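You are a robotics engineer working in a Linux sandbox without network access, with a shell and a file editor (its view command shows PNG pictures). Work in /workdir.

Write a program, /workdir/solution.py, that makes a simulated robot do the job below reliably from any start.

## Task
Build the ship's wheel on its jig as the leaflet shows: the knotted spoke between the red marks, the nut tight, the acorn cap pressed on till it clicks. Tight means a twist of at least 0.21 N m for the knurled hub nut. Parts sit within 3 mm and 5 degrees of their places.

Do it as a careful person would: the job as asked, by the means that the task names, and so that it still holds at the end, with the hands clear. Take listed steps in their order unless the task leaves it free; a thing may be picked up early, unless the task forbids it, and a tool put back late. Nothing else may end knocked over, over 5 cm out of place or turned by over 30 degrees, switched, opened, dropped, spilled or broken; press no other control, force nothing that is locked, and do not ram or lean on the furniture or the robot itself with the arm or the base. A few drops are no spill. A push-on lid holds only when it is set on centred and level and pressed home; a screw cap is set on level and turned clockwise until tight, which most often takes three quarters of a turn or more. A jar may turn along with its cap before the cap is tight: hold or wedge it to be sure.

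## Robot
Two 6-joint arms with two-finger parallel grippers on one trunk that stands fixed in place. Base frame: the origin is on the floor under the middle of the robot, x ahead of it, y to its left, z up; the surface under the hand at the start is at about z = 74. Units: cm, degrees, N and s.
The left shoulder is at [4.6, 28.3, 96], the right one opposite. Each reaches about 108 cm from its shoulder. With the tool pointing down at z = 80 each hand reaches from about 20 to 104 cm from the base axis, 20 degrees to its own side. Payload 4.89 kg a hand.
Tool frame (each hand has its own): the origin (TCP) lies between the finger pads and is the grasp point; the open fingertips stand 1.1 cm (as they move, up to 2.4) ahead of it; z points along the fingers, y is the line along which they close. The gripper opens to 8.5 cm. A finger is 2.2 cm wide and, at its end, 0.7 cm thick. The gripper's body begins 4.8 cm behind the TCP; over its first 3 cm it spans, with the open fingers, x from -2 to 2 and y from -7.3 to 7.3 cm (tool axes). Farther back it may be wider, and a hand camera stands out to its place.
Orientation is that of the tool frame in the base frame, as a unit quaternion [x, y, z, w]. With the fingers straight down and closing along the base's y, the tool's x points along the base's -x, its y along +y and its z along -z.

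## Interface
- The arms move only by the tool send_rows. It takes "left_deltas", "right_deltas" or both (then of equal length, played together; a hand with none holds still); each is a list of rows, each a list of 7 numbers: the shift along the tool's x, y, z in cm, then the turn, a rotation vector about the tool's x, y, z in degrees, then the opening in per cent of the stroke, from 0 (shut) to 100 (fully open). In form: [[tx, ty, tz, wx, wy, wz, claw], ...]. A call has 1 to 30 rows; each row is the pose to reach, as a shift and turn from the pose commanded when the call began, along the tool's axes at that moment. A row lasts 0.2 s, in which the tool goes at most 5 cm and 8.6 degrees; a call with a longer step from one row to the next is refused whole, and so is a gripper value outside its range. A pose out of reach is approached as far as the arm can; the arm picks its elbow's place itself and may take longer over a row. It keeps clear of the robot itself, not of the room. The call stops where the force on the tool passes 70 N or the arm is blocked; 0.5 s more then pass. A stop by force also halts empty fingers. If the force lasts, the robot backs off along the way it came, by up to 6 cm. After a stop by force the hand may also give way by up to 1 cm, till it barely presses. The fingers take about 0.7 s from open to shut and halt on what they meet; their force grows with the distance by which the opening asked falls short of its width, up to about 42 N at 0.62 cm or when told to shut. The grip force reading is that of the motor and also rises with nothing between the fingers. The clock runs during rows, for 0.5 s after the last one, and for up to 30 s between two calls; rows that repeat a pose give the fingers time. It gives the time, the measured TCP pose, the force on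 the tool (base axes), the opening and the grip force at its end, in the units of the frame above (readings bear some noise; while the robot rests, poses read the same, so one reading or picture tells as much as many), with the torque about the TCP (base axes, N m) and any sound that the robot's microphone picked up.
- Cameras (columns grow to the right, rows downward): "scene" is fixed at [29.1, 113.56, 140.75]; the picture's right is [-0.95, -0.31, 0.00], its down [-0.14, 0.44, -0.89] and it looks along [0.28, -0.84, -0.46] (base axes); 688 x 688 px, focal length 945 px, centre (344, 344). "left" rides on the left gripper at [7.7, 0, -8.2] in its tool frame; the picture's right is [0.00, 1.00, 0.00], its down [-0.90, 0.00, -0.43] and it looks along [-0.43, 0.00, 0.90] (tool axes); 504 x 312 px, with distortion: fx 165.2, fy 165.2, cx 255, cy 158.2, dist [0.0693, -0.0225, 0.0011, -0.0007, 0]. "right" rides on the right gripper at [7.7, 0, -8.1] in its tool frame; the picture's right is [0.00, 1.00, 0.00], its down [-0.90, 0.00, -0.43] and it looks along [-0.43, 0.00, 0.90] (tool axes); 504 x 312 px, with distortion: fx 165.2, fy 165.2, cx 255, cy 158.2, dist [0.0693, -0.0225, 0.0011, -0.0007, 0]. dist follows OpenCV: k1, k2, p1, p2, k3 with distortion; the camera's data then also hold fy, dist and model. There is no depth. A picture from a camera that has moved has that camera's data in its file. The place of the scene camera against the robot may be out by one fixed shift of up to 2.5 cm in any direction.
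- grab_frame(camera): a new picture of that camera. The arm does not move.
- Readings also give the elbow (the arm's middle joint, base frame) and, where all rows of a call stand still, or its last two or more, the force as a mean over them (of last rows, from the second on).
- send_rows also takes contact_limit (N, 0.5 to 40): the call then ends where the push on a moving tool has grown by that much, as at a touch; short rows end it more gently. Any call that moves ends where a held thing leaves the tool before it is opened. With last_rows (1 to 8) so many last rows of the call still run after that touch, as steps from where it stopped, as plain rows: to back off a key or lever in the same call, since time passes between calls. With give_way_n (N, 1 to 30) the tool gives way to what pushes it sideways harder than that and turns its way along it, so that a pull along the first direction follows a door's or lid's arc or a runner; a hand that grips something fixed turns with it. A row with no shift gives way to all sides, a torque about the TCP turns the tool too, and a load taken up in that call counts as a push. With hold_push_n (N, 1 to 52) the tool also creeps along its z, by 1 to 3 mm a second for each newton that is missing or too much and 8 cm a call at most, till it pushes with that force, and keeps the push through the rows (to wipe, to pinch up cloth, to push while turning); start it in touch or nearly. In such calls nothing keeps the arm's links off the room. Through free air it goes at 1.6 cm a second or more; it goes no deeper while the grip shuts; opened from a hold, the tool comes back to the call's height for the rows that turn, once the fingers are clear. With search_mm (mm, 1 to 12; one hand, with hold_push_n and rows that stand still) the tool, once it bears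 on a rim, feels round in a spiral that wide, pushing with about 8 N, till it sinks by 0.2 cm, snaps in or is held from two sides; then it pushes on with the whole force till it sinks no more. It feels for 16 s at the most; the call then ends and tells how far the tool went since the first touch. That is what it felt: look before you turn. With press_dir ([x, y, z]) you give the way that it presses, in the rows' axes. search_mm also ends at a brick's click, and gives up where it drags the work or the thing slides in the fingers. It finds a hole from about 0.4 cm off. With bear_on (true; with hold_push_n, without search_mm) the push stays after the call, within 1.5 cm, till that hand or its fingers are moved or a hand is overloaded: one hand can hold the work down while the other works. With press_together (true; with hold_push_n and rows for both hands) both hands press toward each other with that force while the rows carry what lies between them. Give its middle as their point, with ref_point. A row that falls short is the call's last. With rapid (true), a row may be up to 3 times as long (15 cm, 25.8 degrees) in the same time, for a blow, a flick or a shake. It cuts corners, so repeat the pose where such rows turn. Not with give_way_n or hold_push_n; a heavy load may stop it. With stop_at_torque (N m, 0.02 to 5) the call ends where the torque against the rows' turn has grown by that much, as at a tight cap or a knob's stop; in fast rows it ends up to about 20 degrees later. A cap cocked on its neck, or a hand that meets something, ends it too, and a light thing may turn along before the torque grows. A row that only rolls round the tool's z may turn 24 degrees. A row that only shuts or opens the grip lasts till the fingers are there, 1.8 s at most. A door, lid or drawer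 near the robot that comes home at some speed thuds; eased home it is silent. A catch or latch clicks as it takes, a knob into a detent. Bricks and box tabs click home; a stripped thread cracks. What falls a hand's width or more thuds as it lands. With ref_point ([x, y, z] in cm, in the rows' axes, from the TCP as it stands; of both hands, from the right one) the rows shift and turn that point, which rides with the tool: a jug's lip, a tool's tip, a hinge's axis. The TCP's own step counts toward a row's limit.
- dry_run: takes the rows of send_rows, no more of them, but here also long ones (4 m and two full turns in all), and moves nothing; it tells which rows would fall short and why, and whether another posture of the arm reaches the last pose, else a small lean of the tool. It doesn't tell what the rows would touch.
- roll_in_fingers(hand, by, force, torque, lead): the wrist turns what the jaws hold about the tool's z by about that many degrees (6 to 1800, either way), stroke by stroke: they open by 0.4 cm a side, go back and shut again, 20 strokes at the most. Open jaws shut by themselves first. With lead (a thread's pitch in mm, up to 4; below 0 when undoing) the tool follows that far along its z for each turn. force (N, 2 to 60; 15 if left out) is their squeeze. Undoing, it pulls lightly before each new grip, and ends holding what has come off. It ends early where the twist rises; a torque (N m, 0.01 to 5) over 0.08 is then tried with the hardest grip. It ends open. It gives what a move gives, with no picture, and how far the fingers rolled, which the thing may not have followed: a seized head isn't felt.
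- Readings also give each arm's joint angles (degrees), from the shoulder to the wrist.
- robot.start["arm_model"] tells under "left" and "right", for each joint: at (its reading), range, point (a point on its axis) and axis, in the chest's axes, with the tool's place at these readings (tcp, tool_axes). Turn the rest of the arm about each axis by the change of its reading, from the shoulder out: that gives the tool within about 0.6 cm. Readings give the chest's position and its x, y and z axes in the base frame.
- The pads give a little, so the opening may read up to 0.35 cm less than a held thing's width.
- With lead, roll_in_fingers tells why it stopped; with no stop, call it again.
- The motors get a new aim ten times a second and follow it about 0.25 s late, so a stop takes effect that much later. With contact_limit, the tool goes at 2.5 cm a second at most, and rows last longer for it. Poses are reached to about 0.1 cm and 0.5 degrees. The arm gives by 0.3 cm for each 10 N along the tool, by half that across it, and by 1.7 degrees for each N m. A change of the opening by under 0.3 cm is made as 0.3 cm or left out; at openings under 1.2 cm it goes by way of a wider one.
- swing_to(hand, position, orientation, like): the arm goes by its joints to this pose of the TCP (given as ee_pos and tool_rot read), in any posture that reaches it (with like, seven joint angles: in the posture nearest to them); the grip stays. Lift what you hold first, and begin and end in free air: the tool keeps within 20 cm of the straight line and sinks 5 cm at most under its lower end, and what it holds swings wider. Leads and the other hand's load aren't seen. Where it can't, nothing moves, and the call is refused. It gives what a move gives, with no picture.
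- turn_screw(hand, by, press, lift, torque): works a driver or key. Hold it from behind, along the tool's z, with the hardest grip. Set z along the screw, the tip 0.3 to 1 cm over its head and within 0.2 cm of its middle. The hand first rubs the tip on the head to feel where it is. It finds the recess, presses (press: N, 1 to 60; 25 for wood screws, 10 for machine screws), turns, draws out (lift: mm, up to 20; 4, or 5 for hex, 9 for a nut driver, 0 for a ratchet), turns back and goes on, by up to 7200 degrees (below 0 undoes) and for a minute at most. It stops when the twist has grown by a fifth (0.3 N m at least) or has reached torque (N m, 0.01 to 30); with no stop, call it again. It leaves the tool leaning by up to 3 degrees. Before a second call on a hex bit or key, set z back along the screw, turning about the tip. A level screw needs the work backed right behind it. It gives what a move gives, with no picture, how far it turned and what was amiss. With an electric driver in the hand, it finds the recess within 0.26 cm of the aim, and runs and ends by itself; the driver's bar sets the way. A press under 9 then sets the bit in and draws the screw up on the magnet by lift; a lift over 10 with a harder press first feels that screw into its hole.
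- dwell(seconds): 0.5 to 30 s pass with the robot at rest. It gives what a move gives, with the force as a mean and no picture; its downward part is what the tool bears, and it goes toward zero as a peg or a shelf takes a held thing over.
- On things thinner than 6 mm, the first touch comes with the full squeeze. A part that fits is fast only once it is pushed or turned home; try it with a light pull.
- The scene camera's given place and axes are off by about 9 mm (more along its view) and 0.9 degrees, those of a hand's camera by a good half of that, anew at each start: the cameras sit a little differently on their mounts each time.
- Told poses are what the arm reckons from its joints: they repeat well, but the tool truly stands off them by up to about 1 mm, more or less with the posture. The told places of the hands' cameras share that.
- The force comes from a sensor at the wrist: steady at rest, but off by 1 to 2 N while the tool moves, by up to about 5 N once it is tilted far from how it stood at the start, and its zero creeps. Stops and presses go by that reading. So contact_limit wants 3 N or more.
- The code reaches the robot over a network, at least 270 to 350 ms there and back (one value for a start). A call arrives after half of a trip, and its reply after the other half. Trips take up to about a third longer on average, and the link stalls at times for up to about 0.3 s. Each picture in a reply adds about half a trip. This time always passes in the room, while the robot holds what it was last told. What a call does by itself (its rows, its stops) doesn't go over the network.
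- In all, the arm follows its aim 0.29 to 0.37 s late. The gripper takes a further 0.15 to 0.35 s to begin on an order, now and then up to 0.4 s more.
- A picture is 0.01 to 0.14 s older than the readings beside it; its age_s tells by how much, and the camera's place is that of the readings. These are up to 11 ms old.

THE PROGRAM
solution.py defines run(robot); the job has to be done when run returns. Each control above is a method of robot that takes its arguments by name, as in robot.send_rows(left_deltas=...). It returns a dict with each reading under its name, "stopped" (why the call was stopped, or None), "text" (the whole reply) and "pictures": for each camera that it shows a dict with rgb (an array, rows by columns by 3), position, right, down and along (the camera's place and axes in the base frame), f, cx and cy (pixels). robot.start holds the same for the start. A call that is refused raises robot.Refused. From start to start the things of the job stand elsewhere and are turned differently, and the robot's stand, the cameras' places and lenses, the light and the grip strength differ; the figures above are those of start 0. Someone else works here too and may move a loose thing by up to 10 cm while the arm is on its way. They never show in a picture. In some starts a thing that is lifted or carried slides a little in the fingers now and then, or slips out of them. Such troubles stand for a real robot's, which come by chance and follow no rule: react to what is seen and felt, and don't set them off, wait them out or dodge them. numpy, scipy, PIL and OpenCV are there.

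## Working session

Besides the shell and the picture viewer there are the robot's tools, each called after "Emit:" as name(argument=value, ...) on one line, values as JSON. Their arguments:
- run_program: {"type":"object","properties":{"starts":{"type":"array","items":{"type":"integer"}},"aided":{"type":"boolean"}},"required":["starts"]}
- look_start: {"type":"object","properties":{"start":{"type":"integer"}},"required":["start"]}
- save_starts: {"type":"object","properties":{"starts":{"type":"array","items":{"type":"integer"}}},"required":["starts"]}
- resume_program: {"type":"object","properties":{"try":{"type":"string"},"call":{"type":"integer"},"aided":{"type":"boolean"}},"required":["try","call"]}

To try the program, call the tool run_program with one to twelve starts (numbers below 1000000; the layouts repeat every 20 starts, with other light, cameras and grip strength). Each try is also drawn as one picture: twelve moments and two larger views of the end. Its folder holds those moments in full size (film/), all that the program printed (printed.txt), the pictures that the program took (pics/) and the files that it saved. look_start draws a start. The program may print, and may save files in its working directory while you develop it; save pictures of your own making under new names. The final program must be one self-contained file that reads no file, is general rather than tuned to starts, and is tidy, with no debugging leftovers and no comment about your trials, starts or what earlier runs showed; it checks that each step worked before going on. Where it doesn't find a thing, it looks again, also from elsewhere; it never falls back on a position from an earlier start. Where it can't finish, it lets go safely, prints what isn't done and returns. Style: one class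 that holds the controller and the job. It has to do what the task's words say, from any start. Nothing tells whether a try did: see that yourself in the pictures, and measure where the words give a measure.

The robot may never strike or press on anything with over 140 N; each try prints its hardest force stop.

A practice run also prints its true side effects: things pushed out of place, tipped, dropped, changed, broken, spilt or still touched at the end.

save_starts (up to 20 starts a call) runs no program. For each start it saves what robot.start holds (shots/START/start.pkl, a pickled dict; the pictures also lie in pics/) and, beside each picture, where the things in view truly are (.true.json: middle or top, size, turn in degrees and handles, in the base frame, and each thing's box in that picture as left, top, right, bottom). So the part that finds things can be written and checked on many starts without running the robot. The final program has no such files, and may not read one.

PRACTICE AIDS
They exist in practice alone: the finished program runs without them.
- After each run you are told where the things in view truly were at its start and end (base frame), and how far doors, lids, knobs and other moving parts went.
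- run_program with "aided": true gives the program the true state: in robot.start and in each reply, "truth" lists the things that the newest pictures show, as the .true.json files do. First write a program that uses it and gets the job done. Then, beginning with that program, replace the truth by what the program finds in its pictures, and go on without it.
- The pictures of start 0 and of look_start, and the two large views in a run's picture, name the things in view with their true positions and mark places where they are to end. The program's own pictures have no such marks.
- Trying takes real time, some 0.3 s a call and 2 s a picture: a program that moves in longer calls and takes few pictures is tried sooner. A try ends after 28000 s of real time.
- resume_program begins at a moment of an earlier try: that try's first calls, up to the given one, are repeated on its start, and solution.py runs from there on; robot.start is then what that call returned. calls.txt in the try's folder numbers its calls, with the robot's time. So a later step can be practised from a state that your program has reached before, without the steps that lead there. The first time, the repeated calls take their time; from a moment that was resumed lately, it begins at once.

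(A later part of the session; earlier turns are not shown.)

Emit:
run_program(starts=[6001,6003,6005,6007,6011,6013,6014,6016,6018,6019], aided=true)

```text
start 6001: the program ran to its end; ended at 973 s after 414 calls; force stops 0; side effects: none; picture: runs/032_start6001/film.png
truly, at the start (base frame, cm): knotted king spoke middle [58.0, -40.0, 76.1], turned -90.0 degrees; turned wheel spoke middle [55.8, 20.2, 76.1], turned 90.0 degrees; turned wheel spoke middle [60.7, 20.0, 76.1], turned 90.0 degrees; turned wheel spoke middle [65.6, 20.4, 76.1], turned 90.0 degrees; turned wheel spoke middle [70.5, 20.2, 76.1], turned 90.0 degrees; turned wheel spoke middle [75.4, 20.0, 76.1], turned 90.0 degrees; turned wheel spoke middle [80.3, 20.4, 76.1], turned 90.0 degrees; turned wheel spoke middle [85.2, 20.2, 76.1], turned 90.0 degrees; curved rim piece middle [83.7, -31.5, 76.3], turned 0.0 degrees; curved rim piece middle [83.7, -43.5, 76.3], turned 0.0 degrees; curved rim piece middle [77.5, -31.5, 76.3], turned 0.0 degrees; curved rim piece middle [77.5, -43.5, 76.3], turned 0.0 degrees; curved rim piece middle [71.3, -31.5, 76.3], turned 0.0 degrees; curved rim piece middle [71.3, -43.5, 76.3], turned 0.0 degrees; curved rim piece middle [65.1, -31.5, 76.3], turned 0.0 degrees; curved rim piece middle [65.1, -43.5, 76.3], turned 0.0 degrees
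truly, at the end (base frame, cm): knotted king spoke middle [80.5, -10.0, 78.3], turned 0.0 degrees; turned wheel spoke middle [60.7, -10.0, 78.3], turned -180.0 degrees; turned wheel spoke middle [70.5, -19.9, 78.3], turned -90.0 degrees; turned wheel spoke middle [63.5, -17.0, 78.3], turned -135.0 degrees; turned wheel spoke middle [63.5, -3.0, 78.3], turned 135.0 degrees; turned wheel spoke middle [77.5, -17.0, 78.3], turned -45.0 degrees; turned wheel spoke middle [70.5, -0.1, 78.3], turned 90.0 degrees; turned wheel spoke middle [77.5, -3.0, 78.3], turned 45.0 degrees; curved rim piece middle [61.0, -13.9, 78.5], turned -158.0 degrees; curved rim piece middle [80.0, -6.0, 78.5], turned 23.0 degrees; curved rim piece middle [66.4, -19.5, 78.5], turned -113.0 degrees; curved rim piece middle [74.4, -0.4, 78.5], turned 68.0 degrees; curved rim piece middle [80.1, -13.9, 78.5], turned -23.0 degrees; curved rim piece middle [61.0, -6.1, 78.5], turned 159.0 degrees; curved rim piece middle [74.5, -19.5, 78.5], turned -67.0 degrees; curved rim piece middle [66.5, -0.5, 78.5], turned 113.0 degrees
Stopped: no hub plate is to be seen. Not done: hub plate, nut, cap.

start 6003: the program ran to its end; ended at 851 s after 391 calls; force stops 0; side effects: none; picture: runs/032_start6003/film.png
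truly, at the start (base frame, cm): knotted king spoke middle [56.6, -31.4, 76.1], turned 105.0 degrees; turned wheel spoke middle [55.8, 30.2, 76.1], turned 90.0 degrees; turned wheel spoke middle [60.7, 30.0, 76.1], turned 90.0 degrees; turned wheel spoke middle [65.6, 30.4, 76.1], turned 90.0 degrees; turned wheel spoke middle [70.5, 30.2, 76.1], turned 90.0 degrees; turned wheel spoke middle [75.4, 30.0, 76.1], turned 90.0 degrees; turned wheel spoke middle [80.3, 30.4, 76.1], turned 90.0 degrees; turned wheel spoke middle [85.2, 30.2, 76.1], turned 90.0 degrees; curved rim piece middle [83.7, -21.5, 76.3], turned 0.0 degrees; curved rim piece middle [83.7, -33.5, 76.3], turned 0.0 degrees; curved rim piece middle [77.5, -21.5, 76.3], turned 0.0 degrees; curved rim piece middle [77.5, -33.5, 76.3], turned 0.0 degrees; curved rim piece middle [71.3, -21.5, 76.3], turned 0.0 degrees; curved rim piece middle [71.3, -33.5, 76.3], turned 0.0 degrees; curved rim piece middle [65.1, -21.5, 76.3], turned 0.0 degrees; curved rim piece middle [64.2, -32.1, 76.3], turned 24.0 degrees
truly, at the end (base frame, cm): knotted king spoke middle [80.6, 0.4, 78.3], turned 1.0 degrees; turned wheel spoke middle [70.8, -9.7, 78.3], turned -89.0 degrees; turned wheel spoke middle [77.7, -6.7, 78.3], turned -44.0 degrees; turned wheel spoke middle [77.5, 7.3, 78.3], turned 46.0 degrees; turned wheel spoke middle [63.6, 7.1, 78.3], turned 136.0 degrees; turned wheel spoke middle [60.8, 0.1, 78.3], turned -179.0 degrees; turned wheel spoke middle [70.5, 10.1, 78.3], turned 91.0 degrees; turned wheel spoke middle [63.7, -6.9, 78.3], turned -134.0 degrees; curved rim piece middle [74.7, -9.3, 78.5], turned -66.0 degrees; curved rim piece middle [74.4, 9.8, 78.5], turned 68.0 degrees; curved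 rim piece middle [80.2, -3.6, 78.5], turned -22.0 degrees; curved rim piece middle [66.6, 9.6, 78.5], turned 114.0 degrees; curved rim piece middle [80.1, 4.3, 78.5], turned 23.0 degrees; curved rim piece middle [61.1, 4.0, 78.5], turned 158.0 degrees; curved rim piece middle [66.7, -9.4, 78.5], turned -112.0 degrees; curved rim piece middle [61.1, -3.9, 78.5], turned -157.0 degrees
Stopped: no nut can be brought to its seat. Not done: nut, cap.

start 6005: the program ran to its end; ended at 904 s after 401 calls; force stops 0; side effects: none; picture: runs/032_start6005/film.png
truly, at the start (base frame, cm): knotted king spoke middle [53.0, -30.0, 76.1], turned -90.0 degrees; turned wheel spoke middle [50.8, 30.2, 76.1], turned 90.0 degrees; turned wheel spoke middle [55.7, 30.0, 76.1], turned 90.0 degrees; turned wheel spoke middle [60.6, 30.4, 76.1], turned 90.0 degrees; turned wheel spoke middle [65.5, 30.2, 76.1], turned 90.0 degrees; turned wheel spoke middle [70.4, 30.0, 76.1], turned 90.0 degrees; turned wheel spoke middle [75.3, 30.4, 76.1], turned 90.0 degrees; turned wheel spoke middle [80.2, 30.2, 76.1], turned 90.0 degrees; curved rim piece middle [78.7, -21.5, 76.3], turned 0.0 degrees; curved rim piece middle [78.7, -33.5, 76.3], turned 0.0 degrees; curved rim piece middle [72.5, -21.5, 76.3], turned 0.0 degrees; curved rim piece middle [72.5, -33.5, 76.3], turned 0.0 degrees; curved rim piece middle [66.3, -21.5, 76.3], turned 0.0 degrees; curved rim piece middle [66.3, -33.5, 76.3], turned 0.0 degrees; curved rim piece middle [60.1, -21.5, 76.3], turned 0.0 degrees; curved rim piece middle [58.2, -32.1, 76.3], turned 9.0 degrees
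truly, at the end (base frame, cm): knotted king spoke middle [75.5, 0.0, 78.3], turned 0.0 degrees; turned wheel spoke middle [58.5, -7.1, 78.3], turned -135.0 degrees; turned wheel spoke middle [72.4, 7.0, 78.3], turned 46.0 degrees; turned wheel spoke middle [65.6, -10.0, 78.3], turned -90.0 degrees; turned wheel spoke middle [58.4, 6.9, 78.3], turned 135.0 degrees; turned wheel spoke middle [72.5, -7.0, 78.3], turned -45.0 degrees; turned wheel spoke middle [65.4, 9.9, 78.3], turned 90.0 degrees; turned wheel spoke middle [55.6, -0.2, 78.3], turned -180.0 degrees; curved rim piece middle [61.6, -9.6, 78.5], turned -113.0 degrees; curved rim piece middle [56.0, -4.0, 78.5], turned -157.0 degrees; curved rim piece middle [69.5, -9.6, 78.5], turned -67.0 degrees; curved rim piece middle [69.4, 9.5, 78.5], turned 68.0 degrees; curved rim piece middle [75.0, 3.9, 78.5], turned 23.0 degrees; curved rim piece middle [61.5, 9.5, 78.5], turned 112.0 degrees; curved rim piece middle [75.0, -3.9, 78.5], turned -22.0 degrees; curved rim piece middle [55.9, 3.9, 78.5], turned 159.0 degrees
Stopped: no nut can be brought to its seat. Not done: nut, cap.

start 6007: the program ran to its end; ended at 766 s after 325 calls; force stops 0; side effects: none; picture: runs/032_start6007/film.png
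truly, at the start (base frame, cm): knotted king spoke middle [63.0, -35.0, 76.1], turned -90.0 degrees; turned wheel spoke middle [60.8, 25.2, 76.1], turned 90.0 degrees; turned wheel spoke middle [65.7, 25.0, 76.1], turned 90.0 degrees; turned wheel spoke middle [70.6, 25.4, 76.1], turned 90.0 degrees; turned wheel spoke middle [75.5, 25.2, 76.1], turned 90.0 degrees; turned wheel spoke middle [80.4, 25.0, 76.1], turned 90.0 degrees; turned wheel spoke middle [85.3, 25.4, 76.1], turned 90.0 degrees; turned wheel spoke middle [90.2, 25.2, 76.1], turned 90.0 degrees; curved rim piece middle [88.7, -26.5, 76.3], turned 0.0 degrees; curved rim piece middle [88.7, -38.5, 76.3], turned 0.0 degrees; curved rim piece middle [82.5, -26.5, 76.3], turned 0.0 degrees; curved rim piece middle [82.5, -38.5, 76.3], turned 0.0 degrees; curved rim piece middle [76.3, -26.5, 76.3], turned 0.0 degrees; curved rim piece middle [76.3, -38.5, 76.3], turned 0.0 degrees; curved rim piece middle [68.2, -25.8, 76.3], turned -14.0 degrees; curved rim piece middle [70.1, -38.5, 76.3], turned 0.0 degrees
truly, at the end (base frame, cm): knotted king spoke middle [85.5, -5.0, 78.3], turned 0.0 degrees; turned wheel spoke middle [67.9, 24.1, 76.1], turned -60.0 degrees; turned wheel spoke middle [75.5, 4.9, 78.3], turned 90.0 degrees; turned wheel spoke middle [75.5, -14.8, 78.3], turned -90.0 degrees; turned wheel spoke middle [74.2, 18.8, 76.1], turned 93.0 degrees; turned wheel spoke middle [80.4, 25.0, 76.1], turned 90.0 degrees; turned wheel spoke middle [85.3, 25.4, 76.1], turned 90.0 degrees; turned wheel spoke middle [90.2, 25.2, 76.1], turned 90.0 degrees; curved rim piece middle [88.7, -26.5, 76.3], turned 0.0 degrees; curved rim piece middle [88.7, -38.5, 76.3], turned 0.0 degrees; curved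 rim piece middle [82.5, -26.5, 76.3], turned 0.0 degrees; curved rim piece middle [82.5, -38.5, 76.3], turned 0.0 degrees; curved rim piece middle [76.3, -26.5, 76.3], turned 0.0 degrees; curved rim piece middle [76.3, -38.5, 76.3], turned 0.0 degrees; curved rim piece middle [68.2, -25.8, 76.3], turned -14.0 degrees; curved rim piece middle [70.1, -38.5, 76.3], turned 0.0 degrees
Stopped: too many moves in a row went wrong. Not done: spoke, spoke, spoke, spoke, spoke, rim piece, rim piece, rim piece, rim piece, rim piece, rim piece, rim piece, rim piece, hub plate, nut, cap.

start 6011: the program ran to its end; ended at 1003 s after 460 calls; force stops 0; side effects: none; picture: runs/032_start6011/film.png
truly, at the start (base frame, cm): knotted king spoke middle [63.0, -30.0, 76.1], turned -90.0 degrees; turned wheel spoke middle [60.8, 30.2, 76.1], turned 90.0 degrees; turned wheel spoke middle [65.7, 30.0, 76.1], turned 90.0 degrees; turned wheel spoke middle [70.6, 30.4, 76.1], turned 90.0 degrees; turned wheel spoke middle [75.5, 30.2, 76.1], turned 90.0 degrees; turned wheel spoke middle [80.4, 30.0, 76.1], turned 90.0 degrees; turned wheel spoke middle [85.3, 30.4, 76.1], turned 90.0 degrees; turned wheel spoke middle [90.2, 30.2, 76.1], turned 90.0 degrees; curved rim piece middle [88.7, -21.5, 76.3], turned 0.0 degrees; curved rim piece middle [88.7, -33.5, 76.3], turned 0.0 degrees; curved rim piece middle [82.5, -21.5, 76.3], turned 0.0 degrees; curved rim piece middle [82.5, -33.5, 76.3], turned 0.0 degrees; curved rim piece middle [76.3, -21.5, 76.3], turned 0.0 degrees; curved rim piece middle [76.3, -33.5, 76.3], turned 0.0 degrees; curved rim piece middle [70.1, -21.5, 76.3], turned 0.0 degrees; curved rim piece middle [70.1, -33.5, 76.3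], turned 0.0 degrees
truly, at the end (base frame, cm): knotted king spoke middle [85.3, 0.1, 78.3], turned 1.0 degrees; turned wheel spoke middle [82.4, -6.9, 78.3], turned -44.0 degrees; turned wheel spoke middle [68.4, -7.2, 78.3], turned -134.0 degrees; turned wheel spoke middle [65.3, -0.3, 78.3], turned -178.0 degrees; turned wheel spoke middle [68.0, 6.8, 78.3], turned 136.0 degrees; turned wheel spoke middle [75.0, 9.8, 78.3], turned 92.0 degrees; turned wheel spoke middle [82.1, 7.0, 78.3], turned 46.0 degrees; turned wheel spoke middle [75.5, -9.9, 78.3], turned -89.0 degrees; curved rim piece middle [88.8, -21.5, 76.3], turned 0.0 degrees; curved rim piece middle [88.8, -33.5, 76.3], turned 0.0 degrees; curved rim piece middle [82.6, -21.5, 76.3], turned 0.0 degrees; curved rim piece middle [69.8, 19.5, 76.3], turned 30.0 degrees; curved rim piece middle [76.4, -21.5, 76.3], turned 0.0 degrees; curved rim piece middle [78.6, -30.0, 76.3], turned 121.0 degrees; curved rim piece middle [70.2, -21.5, 76.3], turned 0.0 degrees; curved rim piece middle [70.2, -33.5, 76.3], turned 0.0 degrees
Stopped: too many moves in a row went wrong. Not done: rim piece, rim piece, rim piece, rim piece, rim piece, rim piece, rim piece, rim piece, hub plate, nut, cap.

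start 6013: the program ran to its end; ended at 1188 s after 467 calls; force stops 0; side effects: none; picture: runs/032_start6013/film.png
truly, at the start (base frame, cm): knotted king spoke middle [73.0, -20.0, 76.1], turned -90.0 degrees; turned wheel spoke middle [70.8, 40.2, 76.1], turned 90.0 degrees; turned wheel spoke middle [75.7, 40.0, 76.1], turned 90.0 degrees; turned wheel spoke middle [80.6, 40.4, 76.1], turned 90.0 degrees; turned wheel spoke middle [85.5, 40.2, 76.1], turned 90.0 degrees; turned wheel spoke middle [90.4, 40.0, 76.1], turned 90.0 degrees; turned wheel spoke middle [95.3, 40.4, 76.1], turned 90.0 degrees; turned wheel spoke middle [100.2, 40.2, 76.1], turned 90.0 degrees; curved rim piece middle [98.7, -11.5, 76.3], turned 0.0 degrees; curved rim piece middle [98.7, -23.5, 76.3], turned 0.0 degrees; curved rim piece middle [92.5, -11.5, 76.3], turned 0.0 degrees; curved rim piece middle [92.5, -23.5, 76.3], turned 0.0 degrees; curved rim piece middle [86.3, -11.5, 76.3], turned 0.0 degrees; curved rim piece middle [86.3, -23.5, 76.3], turned 0.0 degrees; curved rim piece middle [80.1, -11.5, 76.3], turned 0.0 degrees; curved rim piece middle [80.1, -23.5, 76.3], turned 0.0 degrees
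truly, at the end (base frame, cm): knotted king spoke middle [95.4, 10.1, 78.3], turned 0.0 degrees; turned wheel spoke middle [78.5, 3.0, 78.3], turned -134.0 degrees; turned wheel spoke middle [85.3, 19.9, 78.3], turned 90.0 degrees; turned wheel spoke middle [92.4, 17.0, 78.3], turned 45.0 degrees; turned wheel spoke middle [85.5, 0.2, 78.3], turned -90.0 degrees; turned wheel spoke middle [78.4, 16.9, 78.3], turned 135.0 degrees; turned wheel spoke middle [75.6, 9.9, 78.3], turned -179.0 degrees; turned wheel spoke middle [92.5, 3.0, 78.3], turned -45.0 degrees; curved rim piece middle [94.9, 14.0, 78.5], turned 22.0 degrees; curved rim piece middle [95.0, 6.1, 78.5], turned -21.0 degrees; curved rim piece middle [89.4, 0.5, 78.5], turned -68.0 degrees; curved rim piece middle [75.9, 13.8, 78.5], turned 158.0 degrees; curved rim piece middle [76.0, 6.0, 78.5], turned -157.0 degrees; curved rim piece middle [81.4, 19.5, 78.5], turned 113.0 degrees; curved rim piece middle [89.2, 19.6, 78.5], turned 69.0 degrees; curved rim piece middle [81.5, 0.5, 78.5], turned -112.0 degrees
Stopped: no cap can be brought to its seat. Not done: cap.

start 6014: the program ran to its end; ended at 1763 s after 697 calls; force stops 0; side effects: none; picture: runs/032_start6014/film.png
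truly, at the start (base frame, cm): knotted king spoke middle [73.0, -40.0, 76.1], turned -90.0 degrees; turned wheel spoke middle [70.8, 20.2, 76.1], turned 90.0 degrees; turned wheel spoke middle [75.7, 20.0, 76.1], turned 90.0 degrees; turned wheel spoke middle [80.6, 20.4, 76.1], turned 90.0 degrees; turned wheel spoke middle [85.7, 18.9, 76.1], turned 101.0 degrees; turned wheel spoke middle [90.4, 20.0, 76.1], turned 90.0 degrees; turned wheel spoke middle [95.3, 20.4, 76.1], turned 90.0 degrees; turned wheel spoke middle [100.2, 20.2, 76.1], turned 90.0 degrees; curved rim piece middle [98.7, -31.5, 76.3], turned 0.0 degrees; curved rim piece middle [98.7, -43.5, 76.3], turned 0.0 degrees; curved rim piece middle [92.5, -31.5, 76.3], turned 0.0 degrees; curved rim piece middle [92.5, -43.5, 76.3], turned 0.0 degrees; curved rim piece middle [86.3, -31.5, 76.3], turned 0.0 degrees; curved rim piece middle [86.3, -43.5, 76.3], turned 0.0 degrees; curved rim piece middle [80.1, -31.5, 76.3], turned 0.0 degrees; curved rim piece middle [80.1, -43.5, 76.3], turned 0.0 degrees
truly, at the end (base frame, cm): knotted king spoke middle [95.3, -9.9, 78.3], turned 0.0 degrees; turned wheel spoke middle [85.4, -19.9, 78.3], turned -90.0 degrees; turned wheel spoke middle [92.4, -17.0, 78.3], turned -45.0 degrees; turned wheel spoke middle [78.4, -17.0, 78.3], turned -135.0 degrees; turned wheel spoke middle [78.3, -3.0, 78.3], turned 135.0 degrees; turned wheel spoke middle [75.5, -10.1, 78.3], turned -180.0 degrees; turned wheel spoke middle [85.4, -0.1, 78.3], turned 90.0 degrees; turned wheel spoke middle [92.4, -2.9, 78.3], turned 45.0 degrees; curved rim piece middle [94.9, -13.9, 78.5], turned -22.0 degrees; curved rim piece middle [94.9, -6.0, 78.5], turned 22.0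 degrees; curved rim piece middle [81.6, -19.6, 78.5], turned -112.0 degrees; curved rim piece middle [89.3, -0.4, 78.5], turned 68.0 degrees; curved rim piece middle [75.9, -14.0, 78.5], turned -157.0 degrees; curved rim piece middle [75.8, -6.2, 78.5], turned 159.0 degrees; curved rim piece middle [89.3, -19.5, 78.5], turned -67.0 degrees; curved rim piece middle [81.4, -0.5, 78.5], turned 113.0 degrees
Stopped: too many moves in a row went wrong. Not done: cap.

start 6016: the program ran to its end; ended at 811 s after 386 calls; force stops 0; side effects: none; picture: runs/032_start6016/film.png
truly, at the start (base frame, cm): knotted king spoke middle [53.0, -35.0, 76.1], turned -90.0 degrees; turned wheel spoke middle [51.6, 27.0, 76.2], turned 84.0 degrees; turned wheel spoke middle [55.7, 25.0, 76.1], turned 90.0 degrees; turned wheel spoke middle [60.6, 25.4, 76.1], turned 90.0 degrees; turned wheel spoke middle [65.5, 25.2, 76.1], turned 90.0 degrees; turned wheel spoke middle [70.4, 25.0, 76.1], turned 90.0 degrees; turned wheel spoke middle [75.3, 25.4, 76.1], turned 90.0 degrees; turned wheel spoke middle [80.2, 25.2, 76.1], turned 90.0 degrees; curved rim piece middle [78.7, -26.5, 76.3], turned 0.0 degrees; curved rim piece middle [78.7, -38.5, 76.3], turned 0.0 degrees; curved rim piece middle [72.5, -26.5, 76.3], turned 0.0 degrees; curved rim piece middle [72.5, -38.5, 76.3], turned 0.0 degrees; curved rim piece middle [66.3, -26.5, 76.3], turned 0.0 degrees; curved rim piece middle [66.3, -38.5, 76.3], turned 0.0 degrees; curved rim piece middle [60.1, -26.5, 76.3], turned 0.0 degrees; curved rim piece middle [59.5, -39.8, 76.3], turned -22.0 degrees
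truly, at the end (base frame, cm): knotted king spoke middle [75.5, -5.0, 78.3], turned 0.0 degrees; turned wheel spoke middle [55.7, -5.0, 78.3], turned -180.0 degrees; turned wheel spoke middle [72.5, 2.0, 78.3], turned 45.0 degrees; turned wheel spoke middle [58.5, 2.0, 78.3], turned 135.0 degrees; turned wheel spoke middle [65.5, -14.9, 78.3], turned -90.0 degrees; turned wheel spoke middle [58.5, -12.0, 78.3], turned -135.0 degrees; turned wheel spoke middle [72.5, -12.0, 78.3], turned -45.0 degrees; turned wheel spoke middle [65.5, 4.9, 78.3], turned 90.0 degrees; curved rim piece middle [69.4, 4.5, 78.5], turned 68.0 degrees; curved rim piece middle [61.6, 4.5, 78.5], turned 113.0 degrees; curved rim piece middle [69.4, -14.6, 78.5], turned -68.0 degrees; curved rim piece middle [75.0, -1.0, 78.5], turned 23.0 degrees; curved rim piece middle [56.0, -8.9, 78.5], turned -158.0 degrees; curved rim piece middle [56.0, -1.1, 78.5], turned 158.0 degrees; curved rim piece middle [75.1, -8.9, 78.5], turned -23.0 degrees; curved rim piece middle [61.5, -14.5, 78.5], turned -113.0 degrees
Stopped: no nut can be brought to its seat. Not done: nut, cap.

start 6018: the program ran to its end; ended at 1125 s after 445 calls; force stops 0; side effects: none; picture: runs/032_start6018/film.png
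truly, at the start (base frame, cm): knotted king spoke middle [68.0, -25.0, 76.1], turned -90.0 degrees; turned wheel spoke middle [65.8, 35.2, 76.1], turned 90.0 degrees; turned wheel spoke middle [70.7, 35.0, 76.1], turned 90.0 degrees; turned wheel spoke middle [75.6, 35.4, 76.1], turned 90.0 degrees; turned wheel spoke middle [80.5, 35.2, 76.1], turned 90.0 degrees; turned wheel spoke middle [85.4, 35.0, 76.1], turned 90.0 degrees; turned wheel spoke middle [90.3, 35.4, 76.1], turned 90.0 degrees; turned wheel spoke middle [95.2, 35.2, 76.1], turned 90.0 degrees; curved rim piece middle [93.7, -16.5, 76.3], turned 0.0 degrees; curved rim piece middle [93.7, -28.5, 76.3], turned 0.0 degrees; curved rim piece middle [87.5, -16.5, 76.3], turned 0.0 degrees; curved rim piece middle [87.5, -28.5, 76.3], turned 0.0 degrees; curved rim piece middle [81.3, -16.5, 76.3], turned 0.0 degrees; curved rim piece middle [81.3, -28.5, 76.3], turned 0.0 degrees; curved rim piece middle [75.1, -16.5, 76.3], turned 0.0 degrees; curved rim piece middle [75.1, -28.5, 76.3], turned 0.0 degrees
truly, at the end (base frame, cm): knotted king spoke middle [90.5, 4.9, 78.3], turned 0.0 degrees; turned wheel spoke middle [73.5, -2.1, 78.3], turned -135.0 degrees; turned wheel spoke middle [80.5, 14.8, 78.3], turned 90.0 degrees; turned wheel spoke middle [70.6, 4.9, 78.3], turned 180.0 degrees; turned wheel spoke middle [87.5, 11.9, 78.3], turned 45.0 degrees; turned wheel spoke middle [80.5, -5.0, 78.3], turned -90.0 degrees; turned wheel spoke middle [73.5, 11.9, 78.3], turned 135.0 degrees; turned wheel spoke middle [87.5, -2.0, 78.3], turned -45.0 degrees; curved rim piece middle [90.0, 1.0, 78.5], turned -23.0 degrees; curved rim piece middle [71.0, 1.0, 78.5], turned -158.0 degrees;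 curved rim piece middle [84.5, -4.6, 78.5], turned -67.0 degrees; curved rim piece middle [70.9, 8.8, 78.5], turned 159.0 degrees; curved rim piece middle [90.0, 8.8, 78.5], turned 22.0 degrees; curved rim piece middle [76.5, 14.4, 78.5], turned 112.0 degrees; curved rim piece middle [84.5, 14.4, 78.5], turned 68.0 degrees; curved rim piece middle [76.6, -4.6, 78.5], turned -112.0 degrees
Stopped: no cap can be brought to its seat. Not done: cap.

start 6019: the program ran to its end; ended at 1352 s after 566 calls; force stops 0; side effects: none; picture: runs/032_start6019/film.png
truly, at the start (base frame, cm): knotted king spoke middle [58.0, -35.0, 76.1], turned -90.0 degrees; turned wheel spoke middle [55.8, 25.2, 76.1], turned 90.0 degrees; turned wheel spoke middle [60.7, 25.0, 76.1], turned 90.0 degrees; turned wheel spoke middle [66.2, 26.5, 76.1], turned -97.0 degrees; turned wheel spoke middle [70.5, 25.2, 76.1], turned 90.0 degrees; turned wheel spoke middle [75.4, 25.0, 76.1], turned 90.0 degrees; turned wheel spoke middle [80.3, 25.4, 76.1], turned 90.0 degrees; turned wheel spoke middle [85.2, 25.2, 76.1], turned 90.0 degrees; curved rim piece middle [83.7, -26.5, 76.3], turned 0.0 degrees; curved rim piece middle [83.7, -38.5, 76.3], turned 0.0 degrees; curved rim piece middle [77.5, -26.5, 76.3], turned 0.0 degrees; curved rim piece middle [77.5, -38.5, 76.3], turned 0.0 degrees; curved rim piece middle [71.3, -26.5, 76.3], turned 0.0 degrees; curved rim piece middle [71.3, -38.5, 76.3], turned 0.0 degrees; curved rim piece middle [64.0, -26.0, 76.3], turned 30.0 degrees; curved rim piece middle [63.8, -39.6, 76.3], turned -12.0 degrees
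truly, at the end (base frame, cm): knotted king spoke middle [80.5, -5.0, 78.3], turned 0.0 degrees; turned wheel spoke middle [77.5, -12.0, 78.3], turned -45.0 degrees; turned wheel spoke middle [60.7, -5.0, 78.3], turned 180.0 degrees; turned wheel spoke middle [77.5, 2.0, 78.3], turned 45.0 degrees; turned wheel spoke middle [63.5, -12.0, 78.3], turned -135.0 degrees; turned wheel spoke middle [70.5, 4.9, 78.3], turned 90.0 degrees; turned wheel spoke middle [70.5, -14.9, 78.3], turned -90.0 degrees; turned wheel spoke middle [63.5, 2.0, 78.3], turned 135.0 degrees; curved rim piece middle [66.6, -14.5, 78.5], turned -113.0 degrees; curved rim piece middle [74.5, 4.5, 78.5], turned 68.0 degrees; curved rim piece middle [61.0, -8.9, 78.5], turned -158.0 degrees; curved rim piece middle [66.5, 4.5, 78.5], turned 113.0 degrees; curved rim piece middle [74.4, -14.5, 78.5], turned -68.0 degrees; curved rim piece middle [61.0, -1.0, 78.5], turned 158.0 degrees; curved rim piece middle [80.0, -1.0, 78.5], turned 23.0 degrees; curved rim piece middle [80.1, -8.9, 78.5], turned -22.0 degrees
The wheel is built: the nut is tight and the cap has clicked on.
```

```bash
cd /workdir/dev; ls; md5sum ../solution.py ../tmp/solution_031.py; wc -l p1.py p2.py p3.py p4.py; python3 events.py '032_*' | cut -c1-220 | head -150
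```

```text
__pycache__
ba.py
base.py
build.py
devwrap.py
drops.py
dv.py
e1.py
e10.py
e2.py
e3.py
e4.py
e5.py
e6.py
e7.py
e8.py
e9.py
eauto.py
ed.py
edrop.py
efull.py
egrip.py
ends.py
eres.py
eslip.py
eslip2.py
etip.py
events.py
fn.sh
geo.py
harvest.py
harvest2.py
m1.py
m2.py
m3.py
m4.py
m5.py
old.py
old_p4_v1.txt
p1_shapes.py
p2_vision.py
p3_room.py
p4_job.py
r25.sh
reach.py
summ.sh
t1.py
t10.py
t11.py
t12.py
t13.py
t14.py
t15.py
t16.py
t17.py
t18.py
t19.py
t2.py
t20.py
t21.py
t22.py
t23.py
t24.py
t25.py
t26.py
t27.py
t28.py
t29.py
t3.py
t30.py
t31.py
t32.py
t33.py
t34.py
t35.py
t36.py
t37.py
t38.py
t39.py
t4.py
t40.py
t41.py
t42.py
t5.py
t6.py
t7.py
t8.py
t9.py
two.sh
xlib.py
919fa307da6892bb9a0d3da249c2e54c  ../solution.py
d325a5d723633743a98cc5a3ac5647e0  ../tmp/solution_031.py
0 total
032_start6001 moves 20 searches 6 FAILED
  @113 spoke l t0 r0: F[76.39  8.6  81.4 ], line_up!
  @127 spoke r t0 r0: stray:l6.4 0.68, DROP#146 n=6 [75.78, 8.64, 81.09] 6, pick!
  @147 spoke r t0 r0: stray:l6.3 0.72
  @354 hub l t0 r0: F[69.62 -8.45 87.06], line_up!
  @368 : stray:-, stray:-, stray:-, stray:-, Stopped: no hub plate is to be seen. Not done: hub plate, nu
032_start6003 moves 21 searches 6 FAILED
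  @155 spoke l t0 r0: DROP#163 n=21 [83.35, 26.85, 80.92] 3, line_up!
  @166 spoke l t0 r0: stray:l0.0 0.68
  @259 rim r t0 r0: F[66.57 -9.36 82.89], line_up!
  @270 rim l t0 r0: stray:l22.0 0.82
  @366 nut r t0 r0: F[65.73 -5.73 83.31], line_up!
  @379 : stray:l2.2 0.80, Stopped: no nut can be brought to its seat. Not done: nut, c
032_start6005 moves 22 searches 9 FAILED
  @143 spoke l t0 r0: F[77.93 27.29 80.23], line_up!
  @154 spoke l t0 r0: stray:l0.0 0.76, lay_down
  @215 rim r t0 r0: pick!
  @220 rim r t0 r0: stray:l0.0 0.83
  @376 nut r t0 r0: F[60.86 -5.68 83.26], line_up!
  @389 : stray:l1.5 0.74, Stopped: no nut can be brought to its seat. Not done: nut, c
032_start6007 moves 14 searches 0 FAILED
  @76 spoke l t0 r0: pick!
  @80 spoke l t0 r0: stray:l0.0 0.77
  @105 spoke l t0 r0: F[63.9   8.24 81.15], line_up!
  @116 spoke l t0 r0: stray:l11.2 0.73, tip_over
  @139 spoke l t0 r0: stray:l0.1 0.73, tip_over
  @162 spoke l t0 r0: stray:l0.2 0.75, tip_over
  @185 spoke l t0 r0: stray:l0.4 0.68, tip_over
  @208 spoke l t0 r0: stray:l0.8 0.76, tip_over
  @231 spoke l t0 r0: stray:l0.4 0.76, tip_over
  @254 spoke l t0 r0: stray:l0.3 0.75, tip_over
  @277 spoke l t0 r0: stray:l0.2 0.73, tip_over
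  @300 spoke l t0 r0: stray:l0.3 0.73, tip_over, Stopped: too many moves in a row went wrong. Not done: spoke
032_start6011 moves 19 searches 10 FAILED
  @108 spoke l t0 r0: lower!, draw_out, lower!, draw_out, lower!, draw_out, lay_down, set_aside
  @188 spoke l t0 r0: lower!, draw_out, lower!, draw_out, sits!
  @251 rim r t0 r0: line_up!, lay_down, set_aside
  @438 rim r t0 r0: line_up!, lay_down, set_aside, Stopped: too many moves in a row went wrong. Not done: rim p
032_start6013 moves 24 searches 10 FAILED
  @124 spoke l t0 r0: lower!, draw_out
  @174 spoke l t0 r-10: lay_down
  @256 rim r t-30 r0: lay_down
  @288 rim r t0 r0: F[81.54  0.42 83.4 ], line_up!
  @303 rim l t0 r5: stray:l24.1 0.62
  @386 hub l t0 r0: F[74.72 27.65 81.66], line_up!
  @399 hub l t0 r0: stray:l0.0 0.74
  @443 cap l t0 r5: F[96.32 23.32 82.3 ], line_up!
  @455 : stray:l90.0 0.83, Stopped: no cap can be brought to its seat. Not done: cap.
032_start6014 moves 36 searches 6 FAILED
  @163 spoke l t-15 r-10: lay_down
  @243 rim r t0 r-5: lay_down
  @327 rim r t15 r-5: F[ 95.43 -15.71  83.52], line_up!
  @338 rim r t0 r-10: stray:l87.9 0.77, tip_over
  @361 rim r t0 r10: stray:l88.8 0.79, tip_over
  @384 rim r t15 r-5: stray:l0.0 0.86
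  @410 hub r t0 r0: F[83.74 -7.04 87.18], line_up!
  @420 hub r t0 r0: stray:l35.7 0.64
  @446 nut r t0 r0: line_up!, lay_down, set_aside
  @498 cap l t22 r0: DROP#506 n=6 [97.27, 6.54, 81.01] 6, pick!
  @507 cap l t-8 r-15: stray:l90.0 0.67, tip_over
  @528 cap l t38 r0: stray:l52.6 0.68, tip_over
  @549 cap l t-38 r0: stray:l90.0 0.62, pick!
  @568 cap l t-38 r0: stray:l90.0 0.68, pick!
  @588 cap l t-38 r0: stray:l90.0 0.66, tip_over
  @611 cap l t0 r0: stray:l0.0 0.80, F[79.16 15.4  80.67], lay_down
  @631 cap l t38 r0: stray:l90.0 0.72, tip_over
  @652 cap l t0 r0: stray:l0.0 0.81, F[78.97 15.2  80.72], lay_down
  @672 cap l t-38 r0: stray:l90.0 0.73, tip_over, Stopped: too many moves in a row went wrong. Not done: cap.
032_start6016 moves 21 searches 2 FAILED
  @208 rim r t0 r0: F[ 66.48 -27.23  82.31], line_up!
  @219 rim r t0 r0: stray:l89.0 0.76, tip_over
  @242 rim r t0 r0: stray:l0.0 0.77
  @361 nut r t0 r0: F[61.97 -9.29 85.24], line_up!
  @374 : stray:l0.7 0.74, Stopped: no nut can be brought to its seat. Not done: nut, c
032_start6018 moves 24 searches 8 FAILED
  @76 spoke l t0 r0: lower!, draw_out
  @185 rim r t0 r0: DROP#193 n=6 [75.34, -28.38, 80.72] 6, pick!
  @194 rim r t0 r0: stray:l0.0 0.71
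  @322 rim r t15 r0: DROP#329 n=2 [93.08, -13.69, 83.71] 2, line_up!
  @332 rim r t15 r0: stray:l0.0 0.77
  @357 hub l t0 r0: F[69.61 22.48 81.74], line_up!
  @370 hub l t0 r0: stray:l0.0 0.75
  @416 cap r t0 r0: pick!
  @419 cap l t0 r0: F[92.49 19.74 82.22], line_up!
  @433 : stray:l90.0 0.82, Stopped: no cap can be brought to its seat. Not done: cap.
032_start6019 moves 28 searches 6 BUILT
  @288 rim r t0 r0: F[ 66.53 -14.54  82.9 ], line_up!
  @299 rim r t0 r0: stray:l0.6 0.83
  @324 hub l t0 r0: F[66.51  1.31 85.37], line_up!
  @337 hub l t0 r0: stray:l4.0 0.58
  @387 cap l t0 r0: F[82.36  9.84 82.36], line_up!
  @401 cap l t0 r-10: stray:l90.0 0.79, tip_over
  @424 cap l t38 r0: stray:l90.0 0.73, tip_over
  @446 cap l t0 r0: stray:l0.0 0.74, F[78.64 11.94 81.47], line_up!
  @468 cap l t-38 r0: stray:l90.0 0.82, tip_over
  @491 cap l t0 r0: stray:l0.0 0.87, F[81.85 10.91 81.41], line_up!
  @513 cap l t-38 r0: stray:l90.0 0.75, tip_over
  @535 cap l t0 r0: stray:l0.0 0.83wc: p1.py: No such file or directory
wc: p2.py: No such file or directory
wc: p3.py: No such file or directory
wc: p4.py: No such file or directory
```

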